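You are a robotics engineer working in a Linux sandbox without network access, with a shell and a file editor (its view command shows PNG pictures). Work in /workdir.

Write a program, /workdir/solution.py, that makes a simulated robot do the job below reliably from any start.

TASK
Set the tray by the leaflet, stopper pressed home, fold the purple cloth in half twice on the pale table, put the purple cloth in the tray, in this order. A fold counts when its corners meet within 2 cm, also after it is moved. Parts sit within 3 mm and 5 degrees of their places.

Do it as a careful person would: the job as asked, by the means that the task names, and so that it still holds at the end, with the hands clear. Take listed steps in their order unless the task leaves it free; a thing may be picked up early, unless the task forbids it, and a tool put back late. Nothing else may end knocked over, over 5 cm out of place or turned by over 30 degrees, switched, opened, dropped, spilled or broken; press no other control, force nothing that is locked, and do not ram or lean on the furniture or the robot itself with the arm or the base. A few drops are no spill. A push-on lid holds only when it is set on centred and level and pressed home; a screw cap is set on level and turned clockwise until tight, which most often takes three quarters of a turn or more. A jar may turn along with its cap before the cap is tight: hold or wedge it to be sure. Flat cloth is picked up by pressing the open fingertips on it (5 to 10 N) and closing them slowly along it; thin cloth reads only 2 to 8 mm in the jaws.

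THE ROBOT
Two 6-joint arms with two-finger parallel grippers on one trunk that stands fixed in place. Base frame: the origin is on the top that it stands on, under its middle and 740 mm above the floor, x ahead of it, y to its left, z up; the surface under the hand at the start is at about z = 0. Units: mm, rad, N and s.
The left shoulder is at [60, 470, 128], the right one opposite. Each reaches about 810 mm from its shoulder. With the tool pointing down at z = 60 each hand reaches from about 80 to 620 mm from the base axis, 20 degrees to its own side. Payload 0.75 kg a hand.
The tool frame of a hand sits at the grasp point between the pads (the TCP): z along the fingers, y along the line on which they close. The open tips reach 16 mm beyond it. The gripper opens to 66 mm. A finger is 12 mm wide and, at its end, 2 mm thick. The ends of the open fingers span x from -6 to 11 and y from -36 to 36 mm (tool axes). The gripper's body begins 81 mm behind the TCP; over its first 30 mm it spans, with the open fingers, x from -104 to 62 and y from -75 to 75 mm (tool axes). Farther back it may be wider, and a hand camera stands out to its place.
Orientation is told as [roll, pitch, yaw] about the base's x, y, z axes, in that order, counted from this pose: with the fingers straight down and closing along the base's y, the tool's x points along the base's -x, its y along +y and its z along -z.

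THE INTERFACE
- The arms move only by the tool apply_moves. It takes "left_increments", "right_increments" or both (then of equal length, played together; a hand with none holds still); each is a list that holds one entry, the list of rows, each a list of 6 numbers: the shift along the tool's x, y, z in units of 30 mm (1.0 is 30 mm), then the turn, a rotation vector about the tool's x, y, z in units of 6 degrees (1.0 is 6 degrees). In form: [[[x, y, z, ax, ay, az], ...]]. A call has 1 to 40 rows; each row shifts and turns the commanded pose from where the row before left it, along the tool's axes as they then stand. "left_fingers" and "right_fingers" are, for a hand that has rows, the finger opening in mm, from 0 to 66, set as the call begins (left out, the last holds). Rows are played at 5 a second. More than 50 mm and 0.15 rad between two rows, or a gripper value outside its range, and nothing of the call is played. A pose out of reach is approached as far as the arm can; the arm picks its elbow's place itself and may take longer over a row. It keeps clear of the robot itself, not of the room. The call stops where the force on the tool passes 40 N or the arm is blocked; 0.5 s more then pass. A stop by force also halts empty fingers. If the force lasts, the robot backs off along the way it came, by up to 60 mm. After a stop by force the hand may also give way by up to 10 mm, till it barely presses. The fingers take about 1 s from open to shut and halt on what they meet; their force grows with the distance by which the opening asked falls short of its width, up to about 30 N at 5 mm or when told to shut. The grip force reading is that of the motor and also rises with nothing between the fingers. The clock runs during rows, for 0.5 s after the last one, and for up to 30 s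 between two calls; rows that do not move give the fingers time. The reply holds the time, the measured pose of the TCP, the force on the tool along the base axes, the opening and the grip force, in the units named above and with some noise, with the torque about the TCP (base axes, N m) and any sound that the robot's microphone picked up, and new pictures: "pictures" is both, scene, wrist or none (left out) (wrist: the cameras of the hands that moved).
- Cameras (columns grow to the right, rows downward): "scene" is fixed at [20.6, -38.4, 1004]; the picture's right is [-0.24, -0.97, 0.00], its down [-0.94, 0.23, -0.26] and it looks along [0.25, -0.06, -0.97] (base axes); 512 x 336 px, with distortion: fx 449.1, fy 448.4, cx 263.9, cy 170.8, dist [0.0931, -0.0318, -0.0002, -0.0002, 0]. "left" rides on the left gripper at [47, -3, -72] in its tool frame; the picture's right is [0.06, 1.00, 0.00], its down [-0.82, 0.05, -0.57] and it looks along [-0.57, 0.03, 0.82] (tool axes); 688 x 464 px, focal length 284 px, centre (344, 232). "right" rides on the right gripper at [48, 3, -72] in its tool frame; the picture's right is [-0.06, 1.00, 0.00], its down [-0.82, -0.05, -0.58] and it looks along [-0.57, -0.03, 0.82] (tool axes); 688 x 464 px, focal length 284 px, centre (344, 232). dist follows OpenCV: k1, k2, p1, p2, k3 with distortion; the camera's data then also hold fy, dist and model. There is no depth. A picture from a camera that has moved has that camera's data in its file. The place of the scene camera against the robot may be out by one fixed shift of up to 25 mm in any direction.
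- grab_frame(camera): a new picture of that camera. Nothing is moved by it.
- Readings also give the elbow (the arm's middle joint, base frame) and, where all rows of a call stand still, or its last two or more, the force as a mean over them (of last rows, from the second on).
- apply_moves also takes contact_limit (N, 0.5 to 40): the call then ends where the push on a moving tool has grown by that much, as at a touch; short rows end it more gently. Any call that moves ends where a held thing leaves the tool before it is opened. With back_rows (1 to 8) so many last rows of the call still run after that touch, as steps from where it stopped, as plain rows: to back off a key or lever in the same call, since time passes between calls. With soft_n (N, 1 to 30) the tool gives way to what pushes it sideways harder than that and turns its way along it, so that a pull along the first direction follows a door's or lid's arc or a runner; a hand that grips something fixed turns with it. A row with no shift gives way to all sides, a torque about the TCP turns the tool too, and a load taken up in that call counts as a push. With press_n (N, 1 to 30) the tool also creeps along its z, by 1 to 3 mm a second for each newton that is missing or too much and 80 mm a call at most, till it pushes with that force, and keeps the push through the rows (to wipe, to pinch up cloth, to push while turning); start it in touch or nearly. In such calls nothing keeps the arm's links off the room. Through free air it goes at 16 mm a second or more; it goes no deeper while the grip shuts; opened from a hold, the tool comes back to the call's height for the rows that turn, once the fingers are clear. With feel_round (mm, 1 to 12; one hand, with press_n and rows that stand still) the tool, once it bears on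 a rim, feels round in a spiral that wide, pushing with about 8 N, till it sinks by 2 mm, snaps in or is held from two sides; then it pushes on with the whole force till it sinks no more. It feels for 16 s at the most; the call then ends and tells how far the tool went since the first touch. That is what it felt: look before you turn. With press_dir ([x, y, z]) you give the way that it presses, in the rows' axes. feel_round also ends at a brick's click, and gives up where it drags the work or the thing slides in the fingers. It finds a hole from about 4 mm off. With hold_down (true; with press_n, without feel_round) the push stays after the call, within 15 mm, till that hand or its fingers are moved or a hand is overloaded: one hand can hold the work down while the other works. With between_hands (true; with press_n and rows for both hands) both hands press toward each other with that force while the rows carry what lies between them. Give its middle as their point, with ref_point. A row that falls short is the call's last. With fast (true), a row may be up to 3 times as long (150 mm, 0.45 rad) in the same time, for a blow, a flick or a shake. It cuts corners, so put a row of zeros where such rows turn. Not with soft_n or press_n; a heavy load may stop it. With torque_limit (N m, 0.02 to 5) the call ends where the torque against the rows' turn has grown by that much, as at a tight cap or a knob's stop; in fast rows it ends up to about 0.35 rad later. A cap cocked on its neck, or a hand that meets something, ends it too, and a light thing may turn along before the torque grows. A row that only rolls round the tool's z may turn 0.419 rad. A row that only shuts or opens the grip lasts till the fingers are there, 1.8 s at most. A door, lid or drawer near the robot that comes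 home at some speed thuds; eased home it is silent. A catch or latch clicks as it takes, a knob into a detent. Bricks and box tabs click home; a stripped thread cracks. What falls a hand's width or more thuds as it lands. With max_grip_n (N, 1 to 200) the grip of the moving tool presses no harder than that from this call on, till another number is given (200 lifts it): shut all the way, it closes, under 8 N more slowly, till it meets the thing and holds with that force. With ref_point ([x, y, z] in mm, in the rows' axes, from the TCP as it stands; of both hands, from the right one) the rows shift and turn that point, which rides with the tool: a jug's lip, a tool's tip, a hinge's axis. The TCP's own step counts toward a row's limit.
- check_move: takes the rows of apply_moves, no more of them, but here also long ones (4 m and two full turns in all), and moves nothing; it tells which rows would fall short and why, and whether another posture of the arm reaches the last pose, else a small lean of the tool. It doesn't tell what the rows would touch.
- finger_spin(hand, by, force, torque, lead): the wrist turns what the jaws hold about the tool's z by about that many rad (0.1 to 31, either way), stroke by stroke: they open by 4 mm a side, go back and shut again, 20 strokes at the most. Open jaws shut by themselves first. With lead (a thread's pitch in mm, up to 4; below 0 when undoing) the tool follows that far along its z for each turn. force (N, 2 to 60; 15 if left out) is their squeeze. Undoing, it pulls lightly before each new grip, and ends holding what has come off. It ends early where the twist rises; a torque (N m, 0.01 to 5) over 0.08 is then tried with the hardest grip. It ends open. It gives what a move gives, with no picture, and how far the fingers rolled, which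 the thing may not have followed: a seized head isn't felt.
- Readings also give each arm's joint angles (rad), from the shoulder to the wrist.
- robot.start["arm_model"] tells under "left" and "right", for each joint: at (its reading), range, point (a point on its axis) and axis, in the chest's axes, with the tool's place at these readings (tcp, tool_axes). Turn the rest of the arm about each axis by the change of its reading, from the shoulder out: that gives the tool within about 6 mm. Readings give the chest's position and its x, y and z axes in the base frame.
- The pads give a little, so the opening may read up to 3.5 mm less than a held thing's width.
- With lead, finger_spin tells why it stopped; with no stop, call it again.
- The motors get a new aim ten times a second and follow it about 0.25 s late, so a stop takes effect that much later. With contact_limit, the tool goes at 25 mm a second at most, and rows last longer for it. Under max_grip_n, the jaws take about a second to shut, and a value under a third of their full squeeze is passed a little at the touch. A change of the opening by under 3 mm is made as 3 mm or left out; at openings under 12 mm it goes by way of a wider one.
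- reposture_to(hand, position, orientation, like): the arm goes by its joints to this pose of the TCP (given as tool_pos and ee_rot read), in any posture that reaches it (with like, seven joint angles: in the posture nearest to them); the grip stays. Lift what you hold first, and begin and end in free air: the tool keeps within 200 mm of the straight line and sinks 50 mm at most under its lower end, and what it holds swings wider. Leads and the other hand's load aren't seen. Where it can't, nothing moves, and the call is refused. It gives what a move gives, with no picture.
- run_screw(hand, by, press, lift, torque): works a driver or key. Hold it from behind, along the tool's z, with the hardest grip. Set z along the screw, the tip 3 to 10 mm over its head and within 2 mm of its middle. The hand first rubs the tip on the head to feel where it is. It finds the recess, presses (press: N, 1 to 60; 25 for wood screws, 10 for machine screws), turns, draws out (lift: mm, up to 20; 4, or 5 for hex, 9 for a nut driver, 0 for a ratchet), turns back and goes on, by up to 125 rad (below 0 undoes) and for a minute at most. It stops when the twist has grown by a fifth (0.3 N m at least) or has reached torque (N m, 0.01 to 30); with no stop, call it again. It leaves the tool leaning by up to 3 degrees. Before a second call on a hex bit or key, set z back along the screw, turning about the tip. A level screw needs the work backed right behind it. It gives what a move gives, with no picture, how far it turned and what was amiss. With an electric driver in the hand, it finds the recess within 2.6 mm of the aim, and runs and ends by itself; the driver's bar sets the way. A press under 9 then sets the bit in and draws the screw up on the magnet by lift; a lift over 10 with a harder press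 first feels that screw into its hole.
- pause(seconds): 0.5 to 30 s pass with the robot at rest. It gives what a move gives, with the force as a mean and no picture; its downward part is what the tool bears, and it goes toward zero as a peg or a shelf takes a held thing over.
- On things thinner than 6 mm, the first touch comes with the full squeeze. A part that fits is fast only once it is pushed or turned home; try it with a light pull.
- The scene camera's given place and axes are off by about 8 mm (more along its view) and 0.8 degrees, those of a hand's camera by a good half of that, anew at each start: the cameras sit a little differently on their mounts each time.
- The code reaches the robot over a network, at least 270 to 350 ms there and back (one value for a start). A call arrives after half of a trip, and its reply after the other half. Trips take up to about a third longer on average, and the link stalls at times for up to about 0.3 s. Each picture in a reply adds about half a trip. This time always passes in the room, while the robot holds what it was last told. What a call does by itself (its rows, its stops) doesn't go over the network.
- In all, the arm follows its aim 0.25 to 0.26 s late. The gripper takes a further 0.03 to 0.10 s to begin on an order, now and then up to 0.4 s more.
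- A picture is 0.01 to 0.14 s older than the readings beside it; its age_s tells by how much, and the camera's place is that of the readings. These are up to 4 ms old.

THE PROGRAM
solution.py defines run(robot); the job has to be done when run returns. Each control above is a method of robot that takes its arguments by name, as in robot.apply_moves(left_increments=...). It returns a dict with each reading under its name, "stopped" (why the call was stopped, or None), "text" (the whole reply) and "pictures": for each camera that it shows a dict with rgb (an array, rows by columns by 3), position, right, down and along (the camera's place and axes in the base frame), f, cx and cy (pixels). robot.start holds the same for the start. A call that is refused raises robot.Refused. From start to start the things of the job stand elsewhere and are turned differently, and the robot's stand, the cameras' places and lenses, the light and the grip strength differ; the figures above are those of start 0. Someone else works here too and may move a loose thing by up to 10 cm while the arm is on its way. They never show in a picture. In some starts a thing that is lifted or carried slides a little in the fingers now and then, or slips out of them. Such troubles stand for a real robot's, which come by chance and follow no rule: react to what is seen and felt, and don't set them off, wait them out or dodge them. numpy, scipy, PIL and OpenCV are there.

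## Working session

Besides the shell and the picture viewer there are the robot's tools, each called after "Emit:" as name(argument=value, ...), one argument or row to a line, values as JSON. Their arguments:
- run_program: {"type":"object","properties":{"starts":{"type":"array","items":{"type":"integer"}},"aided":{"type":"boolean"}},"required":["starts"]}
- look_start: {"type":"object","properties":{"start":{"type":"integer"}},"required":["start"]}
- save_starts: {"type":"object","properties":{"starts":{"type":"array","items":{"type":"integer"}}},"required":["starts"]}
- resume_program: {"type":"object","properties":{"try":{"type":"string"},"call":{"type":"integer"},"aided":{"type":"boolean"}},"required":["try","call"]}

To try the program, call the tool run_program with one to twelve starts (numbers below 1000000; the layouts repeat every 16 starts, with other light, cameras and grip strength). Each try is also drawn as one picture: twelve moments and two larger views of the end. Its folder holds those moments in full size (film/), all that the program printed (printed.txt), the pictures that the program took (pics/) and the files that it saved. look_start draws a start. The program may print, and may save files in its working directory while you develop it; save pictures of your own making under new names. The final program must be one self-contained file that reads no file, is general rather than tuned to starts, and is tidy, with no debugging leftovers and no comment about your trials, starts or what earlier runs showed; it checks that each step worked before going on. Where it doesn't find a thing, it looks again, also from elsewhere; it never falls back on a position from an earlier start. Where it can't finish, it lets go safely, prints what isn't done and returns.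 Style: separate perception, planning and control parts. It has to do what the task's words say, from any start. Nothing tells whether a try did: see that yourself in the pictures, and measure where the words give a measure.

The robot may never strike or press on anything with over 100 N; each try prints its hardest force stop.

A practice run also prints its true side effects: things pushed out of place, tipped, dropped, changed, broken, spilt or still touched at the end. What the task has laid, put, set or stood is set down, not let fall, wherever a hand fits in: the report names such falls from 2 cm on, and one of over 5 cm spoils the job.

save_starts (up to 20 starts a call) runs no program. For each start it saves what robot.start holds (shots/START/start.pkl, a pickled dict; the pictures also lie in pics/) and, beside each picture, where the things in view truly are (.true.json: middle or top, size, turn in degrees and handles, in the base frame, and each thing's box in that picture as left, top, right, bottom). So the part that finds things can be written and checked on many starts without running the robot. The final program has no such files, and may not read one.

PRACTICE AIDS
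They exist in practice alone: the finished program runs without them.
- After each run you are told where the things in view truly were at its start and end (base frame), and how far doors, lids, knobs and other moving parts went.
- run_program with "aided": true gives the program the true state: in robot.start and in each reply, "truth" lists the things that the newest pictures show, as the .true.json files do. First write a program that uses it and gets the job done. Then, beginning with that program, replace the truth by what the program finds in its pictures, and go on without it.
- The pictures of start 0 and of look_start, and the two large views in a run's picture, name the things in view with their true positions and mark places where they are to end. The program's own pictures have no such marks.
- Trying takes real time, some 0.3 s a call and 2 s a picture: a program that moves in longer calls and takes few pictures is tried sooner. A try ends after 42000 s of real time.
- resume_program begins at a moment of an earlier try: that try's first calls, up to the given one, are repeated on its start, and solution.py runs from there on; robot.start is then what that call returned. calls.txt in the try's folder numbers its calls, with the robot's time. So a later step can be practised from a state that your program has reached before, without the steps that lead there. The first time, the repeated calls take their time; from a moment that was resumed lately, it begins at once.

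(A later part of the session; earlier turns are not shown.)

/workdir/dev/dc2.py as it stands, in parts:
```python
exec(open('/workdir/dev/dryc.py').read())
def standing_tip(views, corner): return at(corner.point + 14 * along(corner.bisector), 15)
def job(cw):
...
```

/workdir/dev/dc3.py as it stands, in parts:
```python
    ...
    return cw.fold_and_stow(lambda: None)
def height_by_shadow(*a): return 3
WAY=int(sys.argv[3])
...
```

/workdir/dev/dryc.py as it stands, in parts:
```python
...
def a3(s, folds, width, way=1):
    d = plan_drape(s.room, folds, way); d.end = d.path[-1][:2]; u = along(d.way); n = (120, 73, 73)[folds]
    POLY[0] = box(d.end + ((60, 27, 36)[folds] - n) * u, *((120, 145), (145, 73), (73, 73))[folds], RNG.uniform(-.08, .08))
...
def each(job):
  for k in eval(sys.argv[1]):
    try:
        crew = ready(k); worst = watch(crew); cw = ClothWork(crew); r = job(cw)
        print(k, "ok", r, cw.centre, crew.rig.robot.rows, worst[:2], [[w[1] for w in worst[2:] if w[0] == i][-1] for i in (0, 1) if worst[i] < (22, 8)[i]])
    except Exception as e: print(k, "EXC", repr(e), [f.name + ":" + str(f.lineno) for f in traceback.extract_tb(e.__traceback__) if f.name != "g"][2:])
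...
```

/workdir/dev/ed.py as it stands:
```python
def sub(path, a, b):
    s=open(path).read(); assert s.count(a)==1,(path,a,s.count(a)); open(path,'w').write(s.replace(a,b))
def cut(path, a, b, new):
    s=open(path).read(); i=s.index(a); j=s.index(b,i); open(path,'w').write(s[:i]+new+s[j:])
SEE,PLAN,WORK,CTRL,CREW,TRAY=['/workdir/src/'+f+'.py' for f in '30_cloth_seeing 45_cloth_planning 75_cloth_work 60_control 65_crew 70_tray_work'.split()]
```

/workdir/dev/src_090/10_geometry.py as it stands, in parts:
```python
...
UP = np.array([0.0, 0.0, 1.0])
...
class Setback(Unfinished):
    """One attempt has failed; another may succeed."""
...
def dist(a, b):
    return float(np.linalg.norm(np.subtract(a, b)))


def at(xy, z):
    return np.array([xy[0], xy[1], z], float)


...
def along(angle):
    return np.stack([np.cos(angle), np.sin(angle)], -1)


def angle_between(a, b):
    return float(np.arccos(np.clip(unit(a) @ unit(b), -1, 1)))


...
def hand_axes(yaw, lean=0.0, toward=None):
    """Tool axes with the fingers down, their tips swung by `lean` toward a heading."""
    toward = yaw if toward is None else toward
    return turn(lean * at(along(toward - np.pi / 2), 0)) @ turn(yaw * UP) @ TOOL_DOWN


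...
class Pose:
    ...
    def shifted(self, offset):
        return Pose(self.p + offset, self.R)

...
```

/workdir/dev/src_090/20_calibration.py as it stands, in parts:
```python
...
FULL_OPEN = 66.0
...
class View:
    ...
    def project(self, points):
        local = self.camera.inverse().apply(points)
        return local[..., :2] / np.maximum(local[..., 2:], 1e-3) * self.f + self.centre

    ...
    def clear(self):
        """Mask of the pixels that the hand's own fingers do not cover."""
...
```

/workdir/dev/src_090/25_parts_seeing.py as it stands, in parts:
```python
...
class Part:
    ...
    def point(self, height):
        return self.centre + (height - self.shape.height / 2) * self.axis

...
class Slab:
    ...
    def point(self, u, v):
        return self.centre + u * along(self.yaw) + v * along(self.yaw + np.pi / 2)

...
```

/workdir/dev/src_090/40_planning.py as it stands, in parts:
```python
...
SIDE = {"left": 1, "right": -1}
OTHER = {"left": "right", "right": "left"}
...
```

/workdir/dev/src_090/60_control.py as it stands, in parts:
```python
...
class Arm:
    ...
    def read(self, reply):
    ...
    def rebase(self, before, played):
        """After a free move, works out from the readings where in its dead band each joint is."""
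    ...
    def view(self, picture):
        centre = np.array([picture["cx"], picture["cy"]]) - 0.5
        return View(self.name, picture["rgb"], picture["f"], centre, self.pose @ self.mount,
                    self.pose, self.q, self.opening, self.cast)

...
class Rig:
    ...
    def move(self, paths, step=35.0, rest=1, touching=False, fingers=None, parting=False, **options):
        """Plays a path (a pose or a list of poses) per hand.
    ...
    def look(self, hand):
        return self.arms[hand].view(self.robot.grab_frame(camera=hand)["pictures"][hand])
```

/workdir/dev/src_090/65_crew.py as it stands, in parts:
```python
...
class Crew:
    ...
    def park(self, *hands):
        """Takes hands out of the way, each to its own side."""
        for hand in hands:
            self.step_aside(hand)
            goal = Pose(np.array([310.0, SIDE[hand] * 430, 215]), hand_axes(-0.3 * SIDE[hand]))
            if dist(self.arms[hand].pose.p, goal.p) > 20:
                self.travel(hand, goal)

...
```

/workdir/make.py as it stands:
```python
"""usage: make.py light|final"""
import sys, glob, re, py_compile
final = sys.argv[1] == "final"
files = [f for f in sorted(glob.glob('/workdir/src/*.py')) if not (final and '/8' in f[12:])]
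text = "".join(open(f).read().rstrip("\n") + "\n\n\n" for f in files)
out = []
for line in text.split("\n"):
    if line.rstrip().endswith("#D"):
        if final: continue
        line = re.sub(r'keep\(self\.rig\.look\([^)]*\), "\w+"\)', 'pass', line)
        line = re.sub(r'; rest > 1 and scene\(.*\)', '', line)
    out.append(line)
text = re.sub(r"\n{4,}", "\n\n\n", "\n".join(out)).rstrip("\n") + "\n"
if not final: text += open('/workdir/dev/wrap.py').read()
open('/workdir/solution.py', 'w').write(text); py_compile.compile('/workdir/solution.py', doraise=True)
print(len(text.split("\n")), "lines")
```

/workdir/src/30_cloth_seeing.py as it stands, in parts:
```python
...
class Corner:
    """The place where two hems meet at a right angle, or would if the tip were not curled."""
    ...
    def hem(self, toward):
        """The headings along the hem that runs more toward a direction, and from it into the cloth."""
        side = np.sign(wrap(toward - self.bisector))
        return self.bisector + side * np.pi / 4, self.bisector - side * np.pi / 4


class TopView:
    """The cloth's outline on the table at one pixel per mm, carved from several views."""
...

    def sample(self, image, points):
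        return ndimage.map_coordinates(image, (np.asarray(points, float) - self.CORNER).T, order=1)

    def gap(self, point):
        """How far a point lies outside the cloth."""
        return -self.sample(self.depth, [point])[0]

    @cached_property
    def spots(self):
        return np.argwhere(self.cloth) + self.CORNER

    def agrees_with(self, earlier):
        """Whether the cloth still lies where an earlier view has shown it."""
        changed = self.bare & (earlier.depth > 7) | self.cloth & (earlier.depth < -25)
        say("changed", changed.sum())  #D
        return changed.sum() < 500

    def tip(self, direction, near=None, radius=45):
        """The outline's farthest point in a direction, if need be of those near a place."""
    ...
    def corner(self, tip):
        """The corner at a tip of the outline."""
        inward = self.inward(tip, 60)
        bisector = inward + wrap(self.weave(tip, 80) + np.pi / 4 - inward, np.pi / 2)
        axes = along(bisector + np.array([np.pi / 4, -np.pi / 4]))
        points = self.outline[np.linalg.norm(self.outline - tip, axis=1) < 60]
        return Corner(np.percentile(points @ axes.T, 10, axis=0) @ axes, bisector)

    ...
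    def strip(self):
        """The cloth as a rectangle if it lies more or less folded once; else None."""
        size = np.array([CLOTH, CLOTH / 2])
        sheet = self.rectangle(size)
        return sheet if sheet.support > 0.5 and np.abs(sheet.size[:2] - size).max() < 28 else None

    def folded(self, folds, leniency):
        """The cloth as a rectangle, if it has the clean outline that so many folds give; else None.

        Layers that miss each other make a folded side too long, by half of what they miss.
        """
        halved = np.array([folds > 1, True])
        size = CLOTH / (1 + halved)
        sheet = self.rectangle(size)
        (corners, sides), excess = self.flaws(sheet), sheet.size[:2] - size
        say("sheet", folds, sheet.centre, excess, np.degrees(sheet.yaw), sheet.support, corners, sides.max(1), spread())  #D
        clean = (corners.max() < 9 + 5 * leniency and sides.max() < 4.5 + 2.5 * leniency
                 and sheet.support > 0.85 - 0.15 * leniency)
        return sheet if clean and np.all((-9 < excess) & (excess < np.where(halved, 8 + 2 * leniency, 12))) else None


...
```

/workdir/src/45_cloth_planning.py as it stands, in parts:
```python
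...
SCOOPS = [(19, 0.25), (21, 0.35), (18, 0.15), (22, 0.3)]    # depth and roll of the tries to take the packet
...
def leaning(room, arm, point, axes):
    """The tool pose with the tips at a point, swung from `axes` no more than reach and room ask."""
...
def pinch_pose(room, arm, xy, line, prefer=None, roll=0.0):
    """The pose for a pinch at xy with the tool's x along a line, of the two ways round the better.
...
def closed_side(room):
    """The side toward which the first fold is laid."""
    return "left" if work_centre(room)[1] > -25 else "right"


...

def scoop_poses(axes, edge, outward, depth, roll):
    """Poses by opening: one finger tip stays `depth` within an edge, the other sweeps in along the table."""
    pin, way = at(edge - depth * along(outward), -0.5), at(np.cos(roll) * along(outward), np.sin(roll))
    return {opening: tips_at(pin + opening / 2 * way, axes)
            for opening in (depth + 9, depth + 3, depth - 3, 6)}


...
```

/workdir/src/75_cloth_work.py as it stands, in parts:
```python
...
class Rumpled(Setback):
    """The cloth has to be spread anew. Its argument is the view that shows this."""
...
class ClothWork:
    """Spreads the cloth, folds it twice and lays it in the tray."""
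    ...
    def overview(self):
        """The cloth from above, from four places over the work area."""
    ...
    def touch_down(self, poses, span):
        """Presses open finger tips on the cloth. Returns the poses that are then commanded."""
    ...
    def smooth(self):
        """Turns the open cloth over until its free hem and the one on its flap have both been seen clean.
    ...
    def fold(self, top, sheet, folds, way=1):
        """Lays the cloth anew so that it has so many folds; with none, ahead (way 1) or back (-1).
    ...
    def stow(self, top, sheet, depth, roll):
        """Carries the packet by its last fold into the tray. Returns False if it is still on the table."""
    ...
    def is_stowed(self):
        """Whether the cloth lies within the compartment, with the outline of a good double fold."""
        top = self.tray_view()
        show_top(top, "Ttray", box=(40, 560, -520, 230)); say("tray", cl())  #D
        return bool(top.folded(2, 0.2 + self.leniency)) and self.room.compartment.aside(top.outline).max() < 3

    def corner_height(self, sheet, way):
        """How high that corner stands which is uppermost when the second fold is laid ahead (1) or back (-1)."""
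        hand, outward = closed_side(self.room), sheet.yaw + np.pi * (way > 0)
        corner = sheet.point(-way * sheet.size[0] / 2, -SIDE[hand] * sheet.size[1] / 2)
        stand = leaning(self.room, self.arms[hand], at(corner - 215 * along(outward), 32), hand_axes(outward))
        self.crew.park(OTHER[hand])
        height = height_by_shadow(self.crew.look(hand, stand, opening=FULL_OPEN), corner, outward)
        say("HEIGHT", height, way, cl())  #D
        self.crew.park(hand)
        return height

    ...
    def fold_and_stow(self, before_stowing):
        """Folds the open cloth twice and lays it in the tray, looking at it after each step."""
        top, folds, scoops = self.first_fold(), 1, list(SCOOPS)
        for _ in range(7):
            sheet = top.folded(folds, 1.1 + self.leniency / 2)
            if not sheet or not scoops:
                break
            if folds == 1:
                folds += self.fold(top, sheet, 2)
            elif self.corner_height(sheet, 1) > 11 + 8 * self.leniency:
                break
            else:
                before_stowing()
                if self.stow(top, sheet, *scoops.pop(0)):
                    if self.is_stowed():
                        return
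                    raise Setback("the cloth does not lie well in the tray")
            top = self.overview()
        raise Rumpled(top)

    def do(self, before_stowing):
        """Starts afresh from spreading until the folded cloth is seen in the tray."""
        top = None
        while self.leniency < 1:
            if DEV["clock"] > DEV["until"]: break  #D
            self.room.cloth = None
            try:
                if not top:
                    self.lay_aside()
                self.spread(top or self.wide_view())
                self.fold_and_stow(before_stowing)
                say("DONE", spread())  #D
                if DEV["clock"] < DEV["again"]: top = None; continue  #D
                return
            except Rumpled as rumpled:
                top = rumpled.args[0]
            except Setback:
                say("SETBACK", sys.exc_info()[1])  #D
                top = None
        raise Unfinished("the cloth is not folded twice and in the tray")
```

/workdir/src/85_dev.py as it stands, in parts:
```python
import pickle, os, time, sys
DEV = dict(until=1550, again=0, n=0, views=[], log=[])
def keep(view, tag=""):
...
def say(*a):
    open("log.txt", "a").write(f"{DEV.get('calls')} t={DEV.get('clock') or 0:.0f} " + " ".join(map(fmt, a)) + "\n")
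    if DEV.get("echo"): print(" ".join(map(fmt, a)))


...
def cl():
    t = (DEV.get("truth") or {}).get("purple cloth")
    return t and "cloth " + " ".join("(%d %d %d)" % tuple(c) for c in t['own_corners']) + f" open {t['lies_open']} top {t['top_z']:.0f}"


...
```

View /workdir/v/a.png

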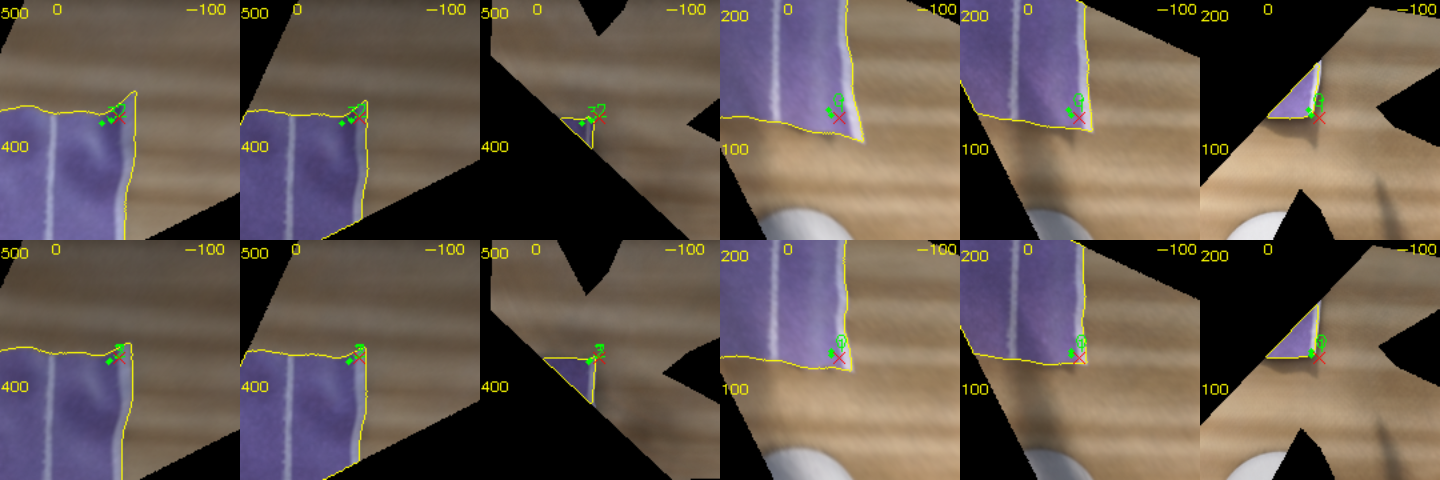

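```bash
cd /workdir && python3 - <<'EOF'
exec(open('dev/ed.py').read())
cut(SEE, "def height_by_shadow(", "def standing_tip(", '''def height_by_shadow(view, top, corner):
    """About how high a corner stands, by how much more of the table it hides from a low camera than from above."""
    outward = -along(corner.bisector)
    foot, shadow = (seen.tip(outward, corner.point, 80) for seen in (top, TopView([view], 0.0)))
    return (shadow - foot) @ outward * view.camera.p[2] / dist(view.camera.p[:2], shadow)


''')
cut(SEE, "    @cached_property\n    def strip(self):", "    def folded(", "")
sub(PLAN, "def scoop_poses(", '''def open_corners(room, sheet):
    """The far and the near corner at the open side of the cloth that is folded once."""
    side = -SIDE[closed_side(room)]
    return [Corner(sheet.point(end * sheet.size[0] / 2, side * sheet.size[1] / 2),
                   sheet.yaw + np.arctan2(-side, -end)) for end in (1, -1)]


def pressing_pose(room, arm, corner, inset):
    """The pose in which both finger tips bear on the short hem behind such a corner."""
    way, inward = corner.hem(SIDE[closed_side(room)] * np.pi / 2)
    return pinch_pose(room, arm, corner.point + inset * along(way) + 12 * along(inward), inward)[0]


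def scoop_poses(''')
cut(WORK, "    def corner_height(self, sheet, way):", "    def do(self, before_stowing):", '''    def corner_height(self, top, corner):
        """Looks across the cloth, from low down, at how high a corner stands."""
        hand, outward = closed_side(self.room), corner.bisector + np.pi
        stand = leaning(self.room, self.arms[hand], at(corner.point - 200 * along(outward), 32), hand_axes(outward))
        self.crew.park(OTHER[hand])
        say("stand", np.degrees(angle_between(stand.R[:, 2], -UP)))  #D
        return height_by_shadow(self.crew.look(hand, stand, opening=FULL_OPEN), top, corner)

    def press_flat(self, top, corner, highest):
        """Presses a corner that stands up, unless it is beyond `highest`. Returns whether it then lies low."""
        hand, height = OTHER[closed_side(self.room)], self.corner_height(top, corner)
        say("HEIGHT", height, highest, cl())  #D
        for inset, low in ((34, 7), (42, 10)):
            if low < height < highest:
                pose = pressing_pose(self.room, self.arms[hand], corner, inset)
                self.crew.park(OTHER[hand])
                self.touch_down({hand: pose}, 36)
                self.rig.move({hand: pose.shifted(30 * UP)}, step=10, touching=True)
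                self.arms[hand].rebase(None, None)
                height = self.corner_height(top, corner)
                say("HEIGHT", height, "pressed", cl())  #D
        return height < min(highest, 10 + 8 * self.leniency)

    def folded_view(self, folds):
        """An overview of the cloth, which must have the outline of so many folds, and that outline."""
        top = self.overview()
        sheet = top.folded(folds, 1.1 + self.leniency / 2)
        if not sheet:
            raise Rumpled(top)
        return top, sheet

    def first_fold(self):
        for _ in range(3):
            top = self.smooth()
            if self.fold(top, top.opened, 1):
                return

    def second_fold(self):
        """The far corner ends underneath, where it would turn over unseen if it were sharply bent."""
        for _ in range(4):
            top, sheet = self.folded_view(1)
            far, near = open_corners(self.room, sheet)
            if not (self.press_flat(top, far, 5.5 + 18 * self.leniency) and self.press_flat(top, near, np.inf)):
                raise Rumpled(top)
            if self.fold(top, sheet, 2):
                return

    def put_in_tray(self, before_stowing):
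        for depth, roll in SCOOPS:
            top, sheet = self.folded_view(2)
            before_stowing()
            if self.stow(top, sheet, depth, roll):
                if self.is_stowed():
                    return
                raise Setback("the cloth does not lie well in the tray")
        raise Rumpled(self.overview())

''')
sub(WORK, "                self.fold_and_stow(before_stowing)\n", "                self.first_fold()\n                self.second_fold()\n                self.put_in_tray(before_stowing)\n")
EOF
cat dev/dc2.py dev/dc3.py; grep -n "fold_and_stow\|height_by_shadow\|\.strip\b" dev/d*.py dev/lib.py
```

```text
exec(open('/workdir/dev/dryc.py').read())
def standing_tip(views, corner): return at(corner.point + 14 * along(corner.bisector), 15)
def job(cw):
    cw.spread(cw.wide_view())
    for way in (-1, -1, 1, 1):
        top = cw.overview()
        if way == cw.laid == -1 or way == cw.laid == 1:
            for h, c in top.free_corners(cw.laid).items(): cw.straighten(h, c, 35)
            top = cw.overview()
        cw.fold(top, top.opened, 0, way)
    return cw.fold_and_stow(lambda: None)
each(job)
exec(open('/workdir/dev/dryc.py').read())
_sp=stowing_path
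def stowing_path(room,start,way):
    p,w=_sp(room,start,way); P=np.array([at(start,0)]+p)[:,:2]; mv=np.arctan2(*np.diff(P,axis=0).T[::-1])
    print('  start',start.round(),'box',room.compartment.centre.round(),'ways',np.degrees(wrap(w-room.compartment.yaw)).round()[::2],np.degrees(wrap(w[-1]-room.compartment.yaw)).round(),'maxpull',np.degrees(np.abs(wrap(mv-np.r_[way,w[:-1]]))).max().round()); return p,w
def job(cw):
    cw.flatter_way=lambda s: (cw.corner_height(s,1),cw.corner_height(s,-1),WAY)[2]; a3(cw,0,0)
    return cw.fold_and_stow(lambda: None)
def height_by_shadow(*a): return 3
WAY=int(sys.argv[3])
each(job)
dev/dc2.py:11:    return cw.fold_and_stow(lambda: None)
dev/dc3.py:8:    return cw.fold_and_stow(lambda: None)
dev/dc3.py:9:def height_by_shadow(*a): return 3
dev/dc4.py:10:    return cw.fold_and_stow(lambda: None)
dev/dc4.py:11:def height_by_shadow(*a): return 3
dev/dryc.py:40:                    if g[i] < worst[i]: worst[i] = round(g[i]); worst.append((i, [q.name for q in traceback.extract_stack() if q.name not in ("g", "f", "move", "each", "<module>", "job", "fold_and_stow")] + [c[1:]]))
```

```bash
cd /workdir && cat dev/dryc.py | cut -c1-260
```

```text
import sys; __name__ = "x"
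exec(open('/workdir/dev/dry.py').read())
def show_top(*a, **k): pass
def scene(*a): pass
_TV = TopView
def fake_top(poly):
    t = _TV.__new__(_TV); m = np.zeros(_TV.SIZE, np.uint8); cv2.fillPoly(m, [(np.array(poly) - _TV.CORNER)[:, ::-1].astype(np.int32)], 1)
    t.cloth = m > 0; t.bare = ~t.cloth; t.depth = ndimage.distance_transform_edt(t.cloth) - ndimage.distance_transform_edt(t.bare); t.outline = max(cv2.findContours(m, 0, 1)[0], key=len)[:, 0, ::-1] + _TV.CORNER; return t
POLY = [None]; LEN = [355, 1]; WEAVE = [np.pi / 4]; RNG = np.random.default_rng(1)
def TopView(views, level=0, d=0): return fake_top(POLY[0])
DEV["clock"] = 0
def wrapm(name, after=None, before=None):
    f = getattr(ClothWork, name)
    def g(s, *a, **k):
        before and before(s, *a, **k); r = f(s, *a, **k); after and after(s, *a, **k); return r
    setattr(ClothWork, name, g)
def box(c, u, v, yaw=0.0): s = Slab((0, 0, 0), np.array(c, float), yaw); return [s.point(a * u, b * v) for a, b in QUADRANTS]
def a1(s, paths, *a, **k):
    h = list(paths)[0]; y = s.centre[1]
    if len(paths) == 1 and abs(paths[h][-1][2] - 50) < 1: p = s.arms[h].tips[:2]; d = SIDE[h]; L = LEN[0]; POLY[0] = p + np.array([(0, 0), (70, (70 - L) * d), (0, -L * d), (-70, (70 - L) * d)] if LEN[1] else [(0, 0), (40, (90 - L) * d), (22, -L * d), (-22, -L 
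    if len(paths) == 2 and abs(paths[h][-1][2] - 20) < 1: e = paths[h][-1][0]; w = LEN[0] / 2 + 38; POLY[0] = [(e, y + w), (e - max(w, 200) * np.sign(e - 250), y), (e, y - w)]; WEAVE[0] = -SIDE[h] * np.sign(e - 250) * np.pi / 4
_TV.weave = lambda s, p, r: (np.pi / 2 if r > 100 else WEAVE[0]) + RNG.uniform(-.05, .05)
def a3(s, folds, width, way=1):
    d = plan_drape(s.room, folds, way); d.end = d.path[-1][:2]; u = along(d.way); n = (120, 73, 73)[folds]
    POLY[0] = box(d.end + ((60, 27, 36)[folds] - n) * u, *((120, 145), (145, 73), (73, 73))[folds], RNG.uniform(-.08, .08))
def a4(s, *a): b = s.room.compartment; POLY[0] = box(b.centre, 73, 73, b.yaw)
def a5(s, *a): s.arms["right"].opening = 3.8
wrapm("carry", a1); wrapm("drape", a3); wrapm("stow", a4); wrapm("scoop", a5)
def hands_gap(crew):
    a, b = (crew.arms[h].pose.apply(hand_points(crew.arms[h].opening)) for h in HANDS); return cKDTree(a).query(b)[0].min()
def watch(crew):
    send = crew.rig._send; worst = [999, 999]
    def f(rows, fingers=None, **o):
        n = len(next(iter(rows.values())))
        for k in range(n):
            r = send({h: v[k:k + 1] for h, v in rows.items()}, fingers, **o)
            if k % 2 == 0 or k == n - 1:
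                c = culprit(crew); g = hands_gap(crew), c[0]
                for i in (0, 1):
                    if g[i] < worst[i]: worst[i] = round(g[i]); worst.append((i, [q.name for q in traceback.extract_stack() if q.name not in ("g", "f", "move", "each", "<module>", "job", "fold_and_stow")] + [c[1:]]))
        return r
    crew.rig._send = f; return worst
def ready(k):
    crew, T = fake_crew(k); w = TrayWork.__new__(TrayWork); w.room = crew.room
    for s in SEATS: crew.room.parts[s] = w.home(s)
    POLY[0] = np.array(T["purple cloth"]["corners"])[:, :2]; crew.park(*HANDS); crew.room.cloth = None; return crew
def each(job):
  for k in eval(sys.argv[1]):
    try:
        crew = ready(k); worst = watch(crew); cw = ClothWork(crew); r = job(cw)
        print(k, "ok", r, cw.centre, crew.rig.robot.rows, worst[:2], [[w[1] for w in worst[2:] if w[0] == i][-1] for i in (0, 1) if worst[i] < (22, 8)[i]])
    except Exception as e: print(k, "EXC", repr(e), [f.name + ":" + str(f.lineno) for f in traceback.extract_tb(e.__traceback__) if f.name != "g"][2:])
def culprit(crew):
    r = crew.room; out = []
    for h, a in crew.arms.items():
        P = a.pose.apply(hand_points(a.opening))
        d = dict(table=a.pose.apply(HAND_BODY)[:, 2].min() - 8, pole=(np.hypot(P[:, 0], P[:, 1]) - np.where(P[:, 2] < 110, 48, 28)).min(), leaf=r.leaflet.distance(P).min(), tray=np.maximum(r.tray.distance(P), -r.compartment.aside(P)).min(), parts=min(p.distanc
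        k = min(d, key=d.get); out.append((d[k], h, k, a.tips.round()))
    return min(out, key=lambda o: o[0])
```

```bash
cd /workdir && cat > dev/dc3.py <<'EOF'
exec(open('/workdir/dev/dryc.py').read())
H=[]
def height_by_shadow(view, top, corner):
    px=view.project(at(corner.point-30*along(corner.bisector),0)[None])[0]; H.append(px.round().astype(int).tolist()); return [12,11,3][(len(H)-1)%3]
def job(cw):
    H.clear(); ClothWork.leniency=0.5; a3(cw,1,0); cw.second_fold(); return H[0],H[3]
each(job)
EOF
sed -i 's/return cw.fold_and_stow(lambda: None)/cw.first_fold(); cw.second_fold(); cw.put_in_tray(lambda: None)/' dev/dc2.py; sed -i 's/^def job(cw):/def height_by_shadow(*a): return 3\ndef job(cw):/' dev/dc2.py
(timeout 550 python3 dev/dc3.py "range(8)" q > /tmp/a.txt 2>&1 &  timeout 550 python3 dev/dc3.py "range(8,16)" q > /tmp/b.txt 2>&1; wait); cat /tmp/a.txt /tmp/b.txt | cut -c1-300
```

```text
0 ok ([359, 405], [359, 405]) [275. -35.] 917 [23, 14] []
1 ok ([328, 404], [328, 404]) [275.  -5.] 914 [23, 15] []
2 ok ([328, 403], [329, 404]) [275.  -5.] 919 [23, 15] []
3 ok ([328, 404], [328, 404]) [275. -10.] 912 [23, 15] []
4 ok ([359, 406], [359, 407]) [275. -50.] 923 [23, 15] []
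5 ok ([359, 406], [358, 406]) [275. -55.] 940 [23, 13] []
6 ok ([328, 404], [328, 404]) [275.   5.] 913 [23, 14] []
7 ok ([329, 404], [329, 404]) [275.  20.] 915 [23, 15] []
8 ok ([328, 404], [329, 404]) [275.   0.] 908 [23, 14] []
9 ok ([328, 404], [329, 404]) [275.  20.] 925 [23, 14] []
10 ok ([329, 404], [330, 404]) [275. -10.] 906 [23, 14] []
11 ok ([329, 405], [329, 405]) [275.  10.] 904 [23, 15] []
12 ok ([359, 407], [359, 407]) [275. -60.] 938 [23, 8] []
13 ok ([328, 405], [329, 405]) [275.   0.] 913 [24, 14] []
14 ok ([329, 404], [329, 403]) [270.6 -10. ] 918 [23, 10] []
15 ok ([328, 404], [329, 404]) [275. -10.] 908 [24, 14] []
```

```bash
cd /workdir && timeout 500 python3 dev/dc2.py "[12]" q | cut -c1-250; sed -i 's/until=1550/until=2100/' src/85_dev.py && python3 make.py light && rm -rf dev/src_104 && cp -r src dev/src_104
```

```text
12 ok None [275. -60.] 3981 [23, 5] [['spread', 'open_out', 'lay_diagonal', 'release', 'fingers', ('right', 'tray', array([ 406., -221.,   20.]))]]
3179 lines
```

Emit:
run_program(
  starts=[162,164,165,167,169,171,174,175],
  aided=true,
)

```text
start 162: the program ran to its end; ended at 1482 s after 639 calls; force stops 0; side effects: none; picture: runs/104_start162/film.png
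truly, at the start (base frame, mm): compress tray middle [313.0, -362.0, 11.0], turned -87.0 degrees; teal flask middle [424.0, -4.0, 36.0], turned 23.0 degrees; dipping bowl middle [205.0, 243.0, 29.0], turned -119.0 degrees; cork stopper middle [318.0, 243.0, 21.0], turned -94.0 degrees; purple cloth middle [326.0, -6.0, 20.0], its own corners [[344.0, 39.0, 3.0], [346.0, -89.0, 1.0], [331.0, 1.0, 36.0], [296.0, 84.0, 1.0]], 26% lying open; pale table top [335.0, -60.0, 0.0], turned -90.0 degrees; tray top [311.0, -317.0, 8.0], turned -87.0 degrees; small board middle [308.0, 243.0, 10.0], turned -94.0 degrees; leaflet middle [615.0, -70.0, 133.0], turned -93.0 degrees; yellow t-shirt middle [324.0, 445.0, 35.0], its own corners (two of the hem, then the upper outer ends) [[263.0, 443.0, 2.0], [320.0, 448.0, 1.0], [357.0, 352.0, 1.0], [280.0, 516.0, 1.0]], the middle of its top edge [407.0, 431.0, 2.0], 19% lying open
truly, at the end (base frame, mm): compress tray middle [313.0, -362.0, 11.0], turned -87.0 degrees; teal flask middle [371.0, -461.0, 44.0], turned -34.0 degrees; dipping bowl middle [274.0, -466.0, 29.0], turned 106.0 degrees; cork stopper middle [371.0, -461.0, 81.0], turned -135.0 degrees; purple cloth middle [309.0, -306.0, 11.0], its own corners [[241.0, -237.0, 16.0], [241.0, -236.0, 17.0], [237.0, -243.0, 9.0], [242.0, -237.0, 9.0]], 25% lying open; pale table top [335.0, -60.0, 0.0], turned -90.0 degrees; tray top [311.0, -317.0, 8.0], turned -87.0 degrees; yellow t-shirt middle [324.0, 445.0, 35.0], its own corners (two of the hem, then the upper outer ends) [[263.0, 443.0, 2.0], [320.0, 448.0, 1.0], [357.0, 352.0, 1.0], [280.0, 516.0, 1.0]], the middle of its top edge [407.0, 431.0, 2.0], 19% lying open; small board middle [308.0, 243.0, 10.0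], turned -94.0 degrees

start 164: the program ran to its end; ended at 2332 s after 821 calls; force stops 0; side effects: none; picture: runs/104_start164/film.png
truly, at the start (base frame, mm): compress tray middle [292.0, -400.0, 11.0], turned -82.0 degrees; teal flask middle [297.0, 60.0, 36.0], turned -55.0 degrees; dipping bowl middle [127.0, 196.0, 26.0], turned 51.0 degrees; cork stopper middle [263.0, 190.0, 21.0], turned -94.0 degrees; purple cloth middle [261.0, -40.0, 18.0], its own corners [[288.0, 1.0, 1.0], [295.0, -132.0, 1.0], [258.0, 7.0, 9.0], [216.0, 64.0, 1.0]], 24% lying open; pale table top [285.0, -110.0, 0.0], turned -90.0 degrees; small board middle [253.0, 191.0, 10.0], turned -94.0 degrees; leaflet middle [573.0, -126.0, 133.0], turned -93.0 degrees; yellow t-shirt middle [274.0, 395.0, 35.0], its own corners (two of the hem, then the upper outer ends) [[213.0, 393.0, 2.0], [270.0, 398.0, 1.0], [307.0, 302.0, 1.0], [230.0, 466.0, 1.0]], the middle of its top edge [357.0, 381.0, 2.0], 19% lying open
truly, at the end (base frame, mm): compress tray middle [291.0, -401.0, 11.0], turned -82.0 degrees; teal flask middle [358.0, -494.0, 44.0], turned -145.0 degrees; dipping bowl middle [261.0, -508.0, 29.0], turned -26.0 degrees; cork stopper middle [358.0, -494.0, 81.0], turned 144.0 degrees; purple cloth middle [264.0, -108.0, 4.0], its own corners [[109.0, -57.0, 13.0], [120.0, -69.0, 15.0], [407.0, -30.0, 3.0], [388.0, -34.0, 11.0]], 49% lying open; pale table top [285.0, -110.0, 0.0], turned -90.0 degrees; tray top [285.0, -356.0, 8.0], turned -82.0 degrees; yellow t-shirt middle [274.0, 395.0, 35.0], its own corners (two of the hem, then the upper outer ends) [[213.0, 393.0, 2.0], [270.0, 398.0, 1.0], [307.0, 302.0, 1.0], [230.0, 466.0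, 1.0]], the middle of its top edge [357.0, 381.0, 2.0], 19% lying open; small board middle [251.0, 191.0, 10.0], turned -94.0 degrees; leaflet middle [573.0, -126.0, 133.0], turned -93.0 degrees
Not done: folding the cloth and putting it in the tray (the cloth is not folded twice and in the tray).

start 165: the program ran to its end; ended at 4556 s after 1852 calls; force stops 0; side effects: none; picture: runs/104_start165/film.png
truly, at the start (base frame, mm): compress tray middle [355.0, -409.0, 11.0], turned -110.0 degrees; teal flask middle [234.0, 309.0, 18.0], turned -9.0 degrees; dipping bowl middle [447.0, -65.0, 21.0], turned -150.0 degrees; cork stopper middle [306.0, 185.0, 21.0], turned -99.0 degrees; purple cloth middle [298.0, -55.0, 18.0], its own corners [[336.0, -20.0, 2.0], [343.0, -150.0, 1.0], [275.0, 8.0, 34.0], [270.0, 65.0, 4.0]], 24% lying open; pale table top [335.0, -110.0, 0.0], turned -90.0 degrees; tray top [370.0, -367.0, 8.0], turned -110.0 degrees; small board middle [296.0, 187.0, 10.0], turned -99.0 degrees; leaflet middle [620.0, -110.0, 133.0], turned -90.0 degrees; yellow t-shirt middle [323.0, 395.0, 34.0], its own corners (two of the hem, then the upper outer ends) [[263.0, 393.0, 2.0], [320.0, 398.0, 1.0], [357.0, 302.0, 1.0], [280.0, 466.0, 1.0]], the middle of its top edge [407.0, 381.0, 2.0], 19% lying open
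truly, at the end (base frame, mm): compress tray middle [355.0, -409.0, 11.0], turned -110.0 degrees; teal flask middle [370.0, -522.0, 44.0], turned 109.0 degrees; dipping bowl middle [447.0, -65.0, 21.0], turned -150.0 degrees; cork stopper middle [87.0, -141.0, 11.0], turned 17.0 degrees; purple cloth middle [297.0, -55.0, 18.0], its own corners [[336.0, -20.0, 2.0], [343.0, -150.0, 1.0], [266.0, 12.0, 24.0], [270.0, 65.0, 4.0]], 24% lying open; pale table top [335.0, -110.0, 0.0], turned -90.0 degrees; tray top [370.0, -367.0, 8.0], turned -110.0 degrees; yellow t-shirt middle [323.0, 395.0, 34.0], its own corners (two of the hem, then the upper outer ends) [[263.0, 393.0, 2.0], [320.0, 398.0, 1.0], [357.0, 302.0, 1.0], [280.0, 466.0, 1.0]], the middle of its top edge [407.0, 381.0, 2.0], 19% lying open; small board middle [295.0, 187.0, 10.0], turned -99.0 degrees
Not done: setting the tray and folding the cloth and putting it in the tray (the stopper is not in its place).

start 167: the program ran to its end; ended at 2665 s after 900 calls; force stops 0; side effects: none; picture: runs/104_start167/film.png
truly, at the start (base frame, mm): compress tray middle [285.0, -337.0, 11.0], turned -76.0 degrees; teal flask middle [334.0, 143.0, 36.0], turned 156.0 degrees; dipping bowl middle [170.0, 300.0, 29.0], turned 126.0 degrees; cork stopper middle [282.0, 287.0, 21.0], turned -84.0 degrees; purple cloth middle [329.0, 91.0, 20.0], its own corners [[357.0, 130.0, 1.0], [363.0, 2.0, 1.0], [303.0, 122.0, 20.0], [353.0, 172.0, 35.0]], 28% lying open; pale table top [285.0, -10.0, 0.0], turned -90.0 degrees; tray top [274.0, -294.0, 8.0], turned -76.0 degrees; small board middle [272.0, 286.0, 10.0], turned -84.0 degrees; leaflet middle [574.0, -13.0, 133.0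], turned -91.0 degrees; yellow t-shirt middle [274.0, 495.0, 35.0], its own corners (two of the hem, then the upper outer ends) [[213.0, 493.0, 2.0], [270.0, 498.0, 1.0], [307.0, 402.0, 1.0], [230.0, 566.0, 1.0]], the middle of its top edge [357.0, 481.0, 2.0], 19% lying open
truly, at the end (base frame, mm): compress tray middle [285.0, -337.0, 11.0], turned -76.0 degrees; teal flask middle [361.0, -424.0, 44.0], turned 21.0 degrees; dipping bowl middle [266.0, -447.0, 29.0], turned 8.0 degrees; cork stopper middle [361.0, -424.0, 81.0], turned 171.0 degrees; purple cloth middle [148.0, 75.0, 11.0], its own corners [[223.0, 155.0, 2.0], [139.0, 134.0, 1.0], [124.0, -123.0, 2.0], [169.0, 106.0, 1.0]], 27% lying open; pale table top [285.0, -10.0, 0.0], turned -90.0 degrees; tray top [275.0, -294.0, 8.0], turned -76.0 degrees; yellow t-shirt middle [274.0, 495.0, 35.0], its own corners (two of the hem, then the upper outer ends) [[213.0, 493.0, 2.0], [270.0, 498.0, 1.0], [307.0, 402.0, 1.0], [230.0, 566.0, 1.0]], the middle of its top edge [357.0, 481.0, 2.0], 19% lying open; small board middle [271.0, 286.0, 10.0], turned -84.0 degrees
Not done: folding the cloth and putting it in the tray (the cloth is not folded twice and in the tray).

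start 169: the program ran to its end; ended at 2138 s after 873 calls; force stops 0; side effects: none; picture: runs/104_start169/film.png
truly, at the start (base frame, mm): compress tray middle [312.0, -330.0, 11.0], turned -82.0 degrees; teal flask middle [440.0, 89.0, 36.0], turned -48.0 degrees; dipping bowl middle [367.0, 196.0, 21.0], turned 93.0 degrees; cork stopper middle [360.0, 309.0, 21.0], turned -90.0 degrees; purple cloth middle [333.0, 76.0, 19.0], its own corners [[352.0, 116.0, 1.0], [363.0, -17.0, 1.0], [349.0, 108.0, 25.0], [283.0, 172.0, 2.0]], 22% lying open; pale table top [335.0, -10.0, 0.0], turned -90.0 degrees; tray top [306.0, -286.0, 8.0], turned -82.0 degrees; small board middle [350.0, 309.0, 10.0], turned -90.0 degrees; leaflet middle [617.0, -13.0, 133.0], turned -93.0 degrees; yellow t-shirt middle [323.0, 495.0, 35.0], its own corners (two of the hem, then the upper outer ends) [[262.0, 493.0, 2.0], [320.0, 498.0, 1.0], [357.0, 402.0, 1.0], [280.0, 566.0, 1.0]], the middle of its top edge [407.0, 481.0, 2.0], 19% lying open
truly, at the end (base frame, mm): compress tray middle [313.0, -330.0, 11.0], turned -82.0 degrees; teal flask middle [379.0, -423.0, 44.0], turned 175.0 degrees; dipping bowl middle [283.0, -437.0, 29.0], turned -45.0 degrees; cork stopper middle [379.0, -423.0, 81.0], turned 121.0 degrees; purple cloth middle [267.0, -115.0, 19.0], its own corners [[253.0, -304.0, 12.0], [220.0, -90.0, 6.0], [363.0, -30.0, 1.0], [219.0, -72.0, 1.0]], 32% lying open; pale table top [335.0, -10.0, 0.0], turned -90.0 degrees; tray top [306.0, -285.0, 8.0], turned -82.0 degrees; small board middle [350.0, 309.0, 10.0], turned -90.0 degrees
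Not done: folding the cloth and putting it in the tray (the cloth is not folded twice and in the tray).

start 171: the program ran to its end; ended at 3911 s after 2620 calls; force stops 0; side effects: none; picture: runs/104_start171/film.png
truly, at the start (base frame, mm): compress tray middle [328.0, -339.0, 11.0], turned -98.0 degrees; teal flask middle [430.0, 79.0, 36.0], turned -140.0 degrees; dipping bowl middle [225.0, 319.0, 29.0], turned -139.0 degrees; cork stopper middle [318.0, 284.0, 21.0], turned -85.0 degrees; purple cloth middle [321.0, 78.0, 18.0], its own corners [[363.0, 110.0, 1.0], [337.0, -11.0, 1.0], [326.0, 122.0, 30.0], [320.0, 204.0, 3.0]], 24% lying open; pale table top [335.0, -10.0, 0.0], turned -90.0 degrees; tray top [334.0, -294.0, 8.0], turned -98.0 degrees; small board middle [308.0, 284.0, 10.0], turned -85.0 degrees; leaflet middle [611.0, -11.0, 133.0], turned -89.0 degrees; yellow t-shirt middle [323.0, 495.0, 35.0], its own corners (two of the hem, then the upper outer ends) [[262.0, 493.0, 2.0], [320.0, 498.0, 1.0], [357.0, 402.0, 1.0], [280.0, 566.0, 1.0]], the middle of its top edge [407.0, 481.0, 2.0], 19% lying open
truly, at the end (base frame, mm): compress tray middle [329.0, -339.0, 11.0], turned -97.0 degrees; teal flask middle [368.0, -447.0, 44.0], turned -166.0 degrees; dipping bowl middle [271.0, -435.0, 29.0], turned 160.0 degrees; cork stopper middle [368.0, -447.0, 81.0], turned -165.0 degrees; purple cloth middle [310.0, 13.0, 3.0], its own corners [[175.0, -132.0, 1.0], [373.0, -124.0, 5.0], [375.0, 159.0, 11.0], [184.0, 160.0, 1.0]], 78% lying open; pale table top [335.0, -10.0, 0.0], turned -90.0 degrees; tray top [335.0, -294.0, 8.0], turned -97.0 degrees; yellow t-shirt middle [323.0, 495.0, 35.0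], its own corners (two of the hem, then the upper outer ends) [[262.0, 493.0, 2.0], [320.0, 498.0, 1.0], [357.0, 402.0, 1.0], [280.0, 566.0, 1.0]], the middle of its top edge [407.0, 481.0, 2.0], 19% lying open; small board middle [309.0, 283.0, 10.0], turned -85.0 degrees
Not done: folding the cloth and putting it in the tray (time).

start 174: the program ran to its end; ended at 988 s after 420 calls; force stops 0; side effects: none; picture: runs/104_start174/film.png
truly, at the start (base frame, mm): compress tray middle [312.0, -353.0, 11.0], turned -91.0 degrees; teal flask middle [415.0, 35.0, 36.0], turned -99.0 degrees; dipping bowl middle [291.0, 94.0, 21.0], turned -151.0 degrees; cork stopper middle [314.0, 234.0, 21.0], turned -88.0 degrees; purple cloth middle [311.0, -47.0, 20.0], its own corners [[336.0, -8.0, 2.0], [360.0, -130.0, 1.0], [275.0, -9.0, 20.0], [278.0, 52.0, 1.0]], 25% lying open; pale table top [285.0, -60.0, 0.0], turned -90.0 degrees; tray top [313.0, -308.0, 8.0], turned -91.0 degrees; small board middle [304.0, 233.0, 10.0], turned -88.0 degrees; leaflet middle [558.0, -69.0, 133.0], turned -93.0 degrees; yellow t-shirt middle [273.0, 445.0, 35.0], its own corners (two of the hem, then the upper outer ends) [[212.0, 443.0, 2.0], [270.0, 448.0, 1.0], [307.0, 352.0, 1.0], [230.0, 516.0, 1.0]], the middle of its top edge [357.0, 431.0, 2.0], 19% lying open
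truly, at the end (base frame, mm): compress tray middle [312.0, -354.0, 11.0], turned -91.0 degrees; teal flask middle [361.0, -457.0, 44.0], turned -126.0 degrees; dipping bowl middle [264.0, -455.0, 29.0], turned -150.0 degrees; cork stopper middle [361.0, -457.0, 81.0], turned 178.0 degrees; purple cloth middle [308.0, -318.0, 11.0], its own corners [[240.0, -243.0, 11.0], [242.0, -245.0, 12.0], [241.0, -249.0, 9.0], [245.0, -243.0, 9.0]], 27% lying open; pale table top [285.0, -60.0, 0.0], turned -90.0 degrees; tray top [313.0, -309.0, 8.0], turned -91.0 degrees; yellow t-shirt middle [273.0, 445.0, 35.0], its own corners (two of the hem, then the upper outer ends) [[212.0, 443.0, 2.0], [270.0, 448.0, 1.0], [307.0, 352.0, 1.0], [230.0, 516.0, 1.0]], the middle of its top edge [357.0, 431.0, 2.0], 19% lying open; small board middle [305.0, 234.0, 10.0], turned -88.0 degrees

start 175: the program ran to its end; ended at 2368 s after 879 calls; force stops 0; side effects: none; picture: runs/104_start175/film.png
truly, at the start (base frame, mm): compress tray middle [310.0, -362.0, 11.0], turned -79.0 degrees; teal flask middle [472.0, -31.0, 17.0], turned 67.0 degrees; dipping bowl middle [206.0, 246.0, 29.0], turned -36.0 degrees; cork stopper middle [314.0, 233.0, 21.0], turned -93.0 degrees; purple cloth middle [367.0, 41.0, 19.0], its own corners [[376.0, 73.0, 1.0], [347.0, -47.0, 13.0], [302.0, -66.0, 1.0], [290.0, 110.0, 1.0]], 31% lying open; pale table top [335.0, -60.0, 0.0], turned -90.0 degrees; tray top [301.0, -318.0, 8.0], turned -79.0 degrees; small board middle [304.0, 233.0, 10.0], turned -93.0 degrees; leaflet middle [634.0, -87.0, 133.0], turned -90.0 degrees; yellow t-shirt middle [323.0, 445.0, 35.0], its own corners (two of the hem, then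 the upper outer ends) [[262.0, 443.0, 2.0], [320.0, 448.0, 1.0], [357.0, 352.0, 1.0], [280.0, 516.0, 1.0]], the middle of its top edge [407.0, 431.0, 2.0], 19% lying open
truly, at the end (base frame, mm): compress tray middle [310.0, -362.0, 11.0], turned -79.0 degrees; teal flask middle [380.0, -452.0, 44.0], turned -100.0 degrees; dipping bowl middle [285.0, -471.0, 29.0], turned -74.0 degrees; cork stopper middle [380.0, -452.0, 81.0], turned 167.0 degrees; purple cloth middle [236.0, -3.0, 3.0], its own corners [[182.0, -152.0, 2.0], [368.0, -124.0, 12.0], [363.0, 157.0, 4.0], [134.0, 111.0, 11.0]], 83% lying open; pale table top [335.0, -60.0, 0.0], turned -90.0 degrees; tray top [301.0, -318.0, 8.0], turned -79.0 degrees; yellow t-shirt middle [323.0, 445.0, 35.0], its own corners (two of the hem, then the upper outer ends) [[262.0, 443.0, 2.0], [320.0, 448.0, 1.0], [357.0, 352.0, 1.0], [280.0, 516.0, 1.0]], the middle of its top edge [407.0, 431.0, 2.0], 19% lying open; small board middle [304.0, 234.0, 10.0], turned -92.0 degrees
Not done: folding the cloth and putting it in the tray (time).
```

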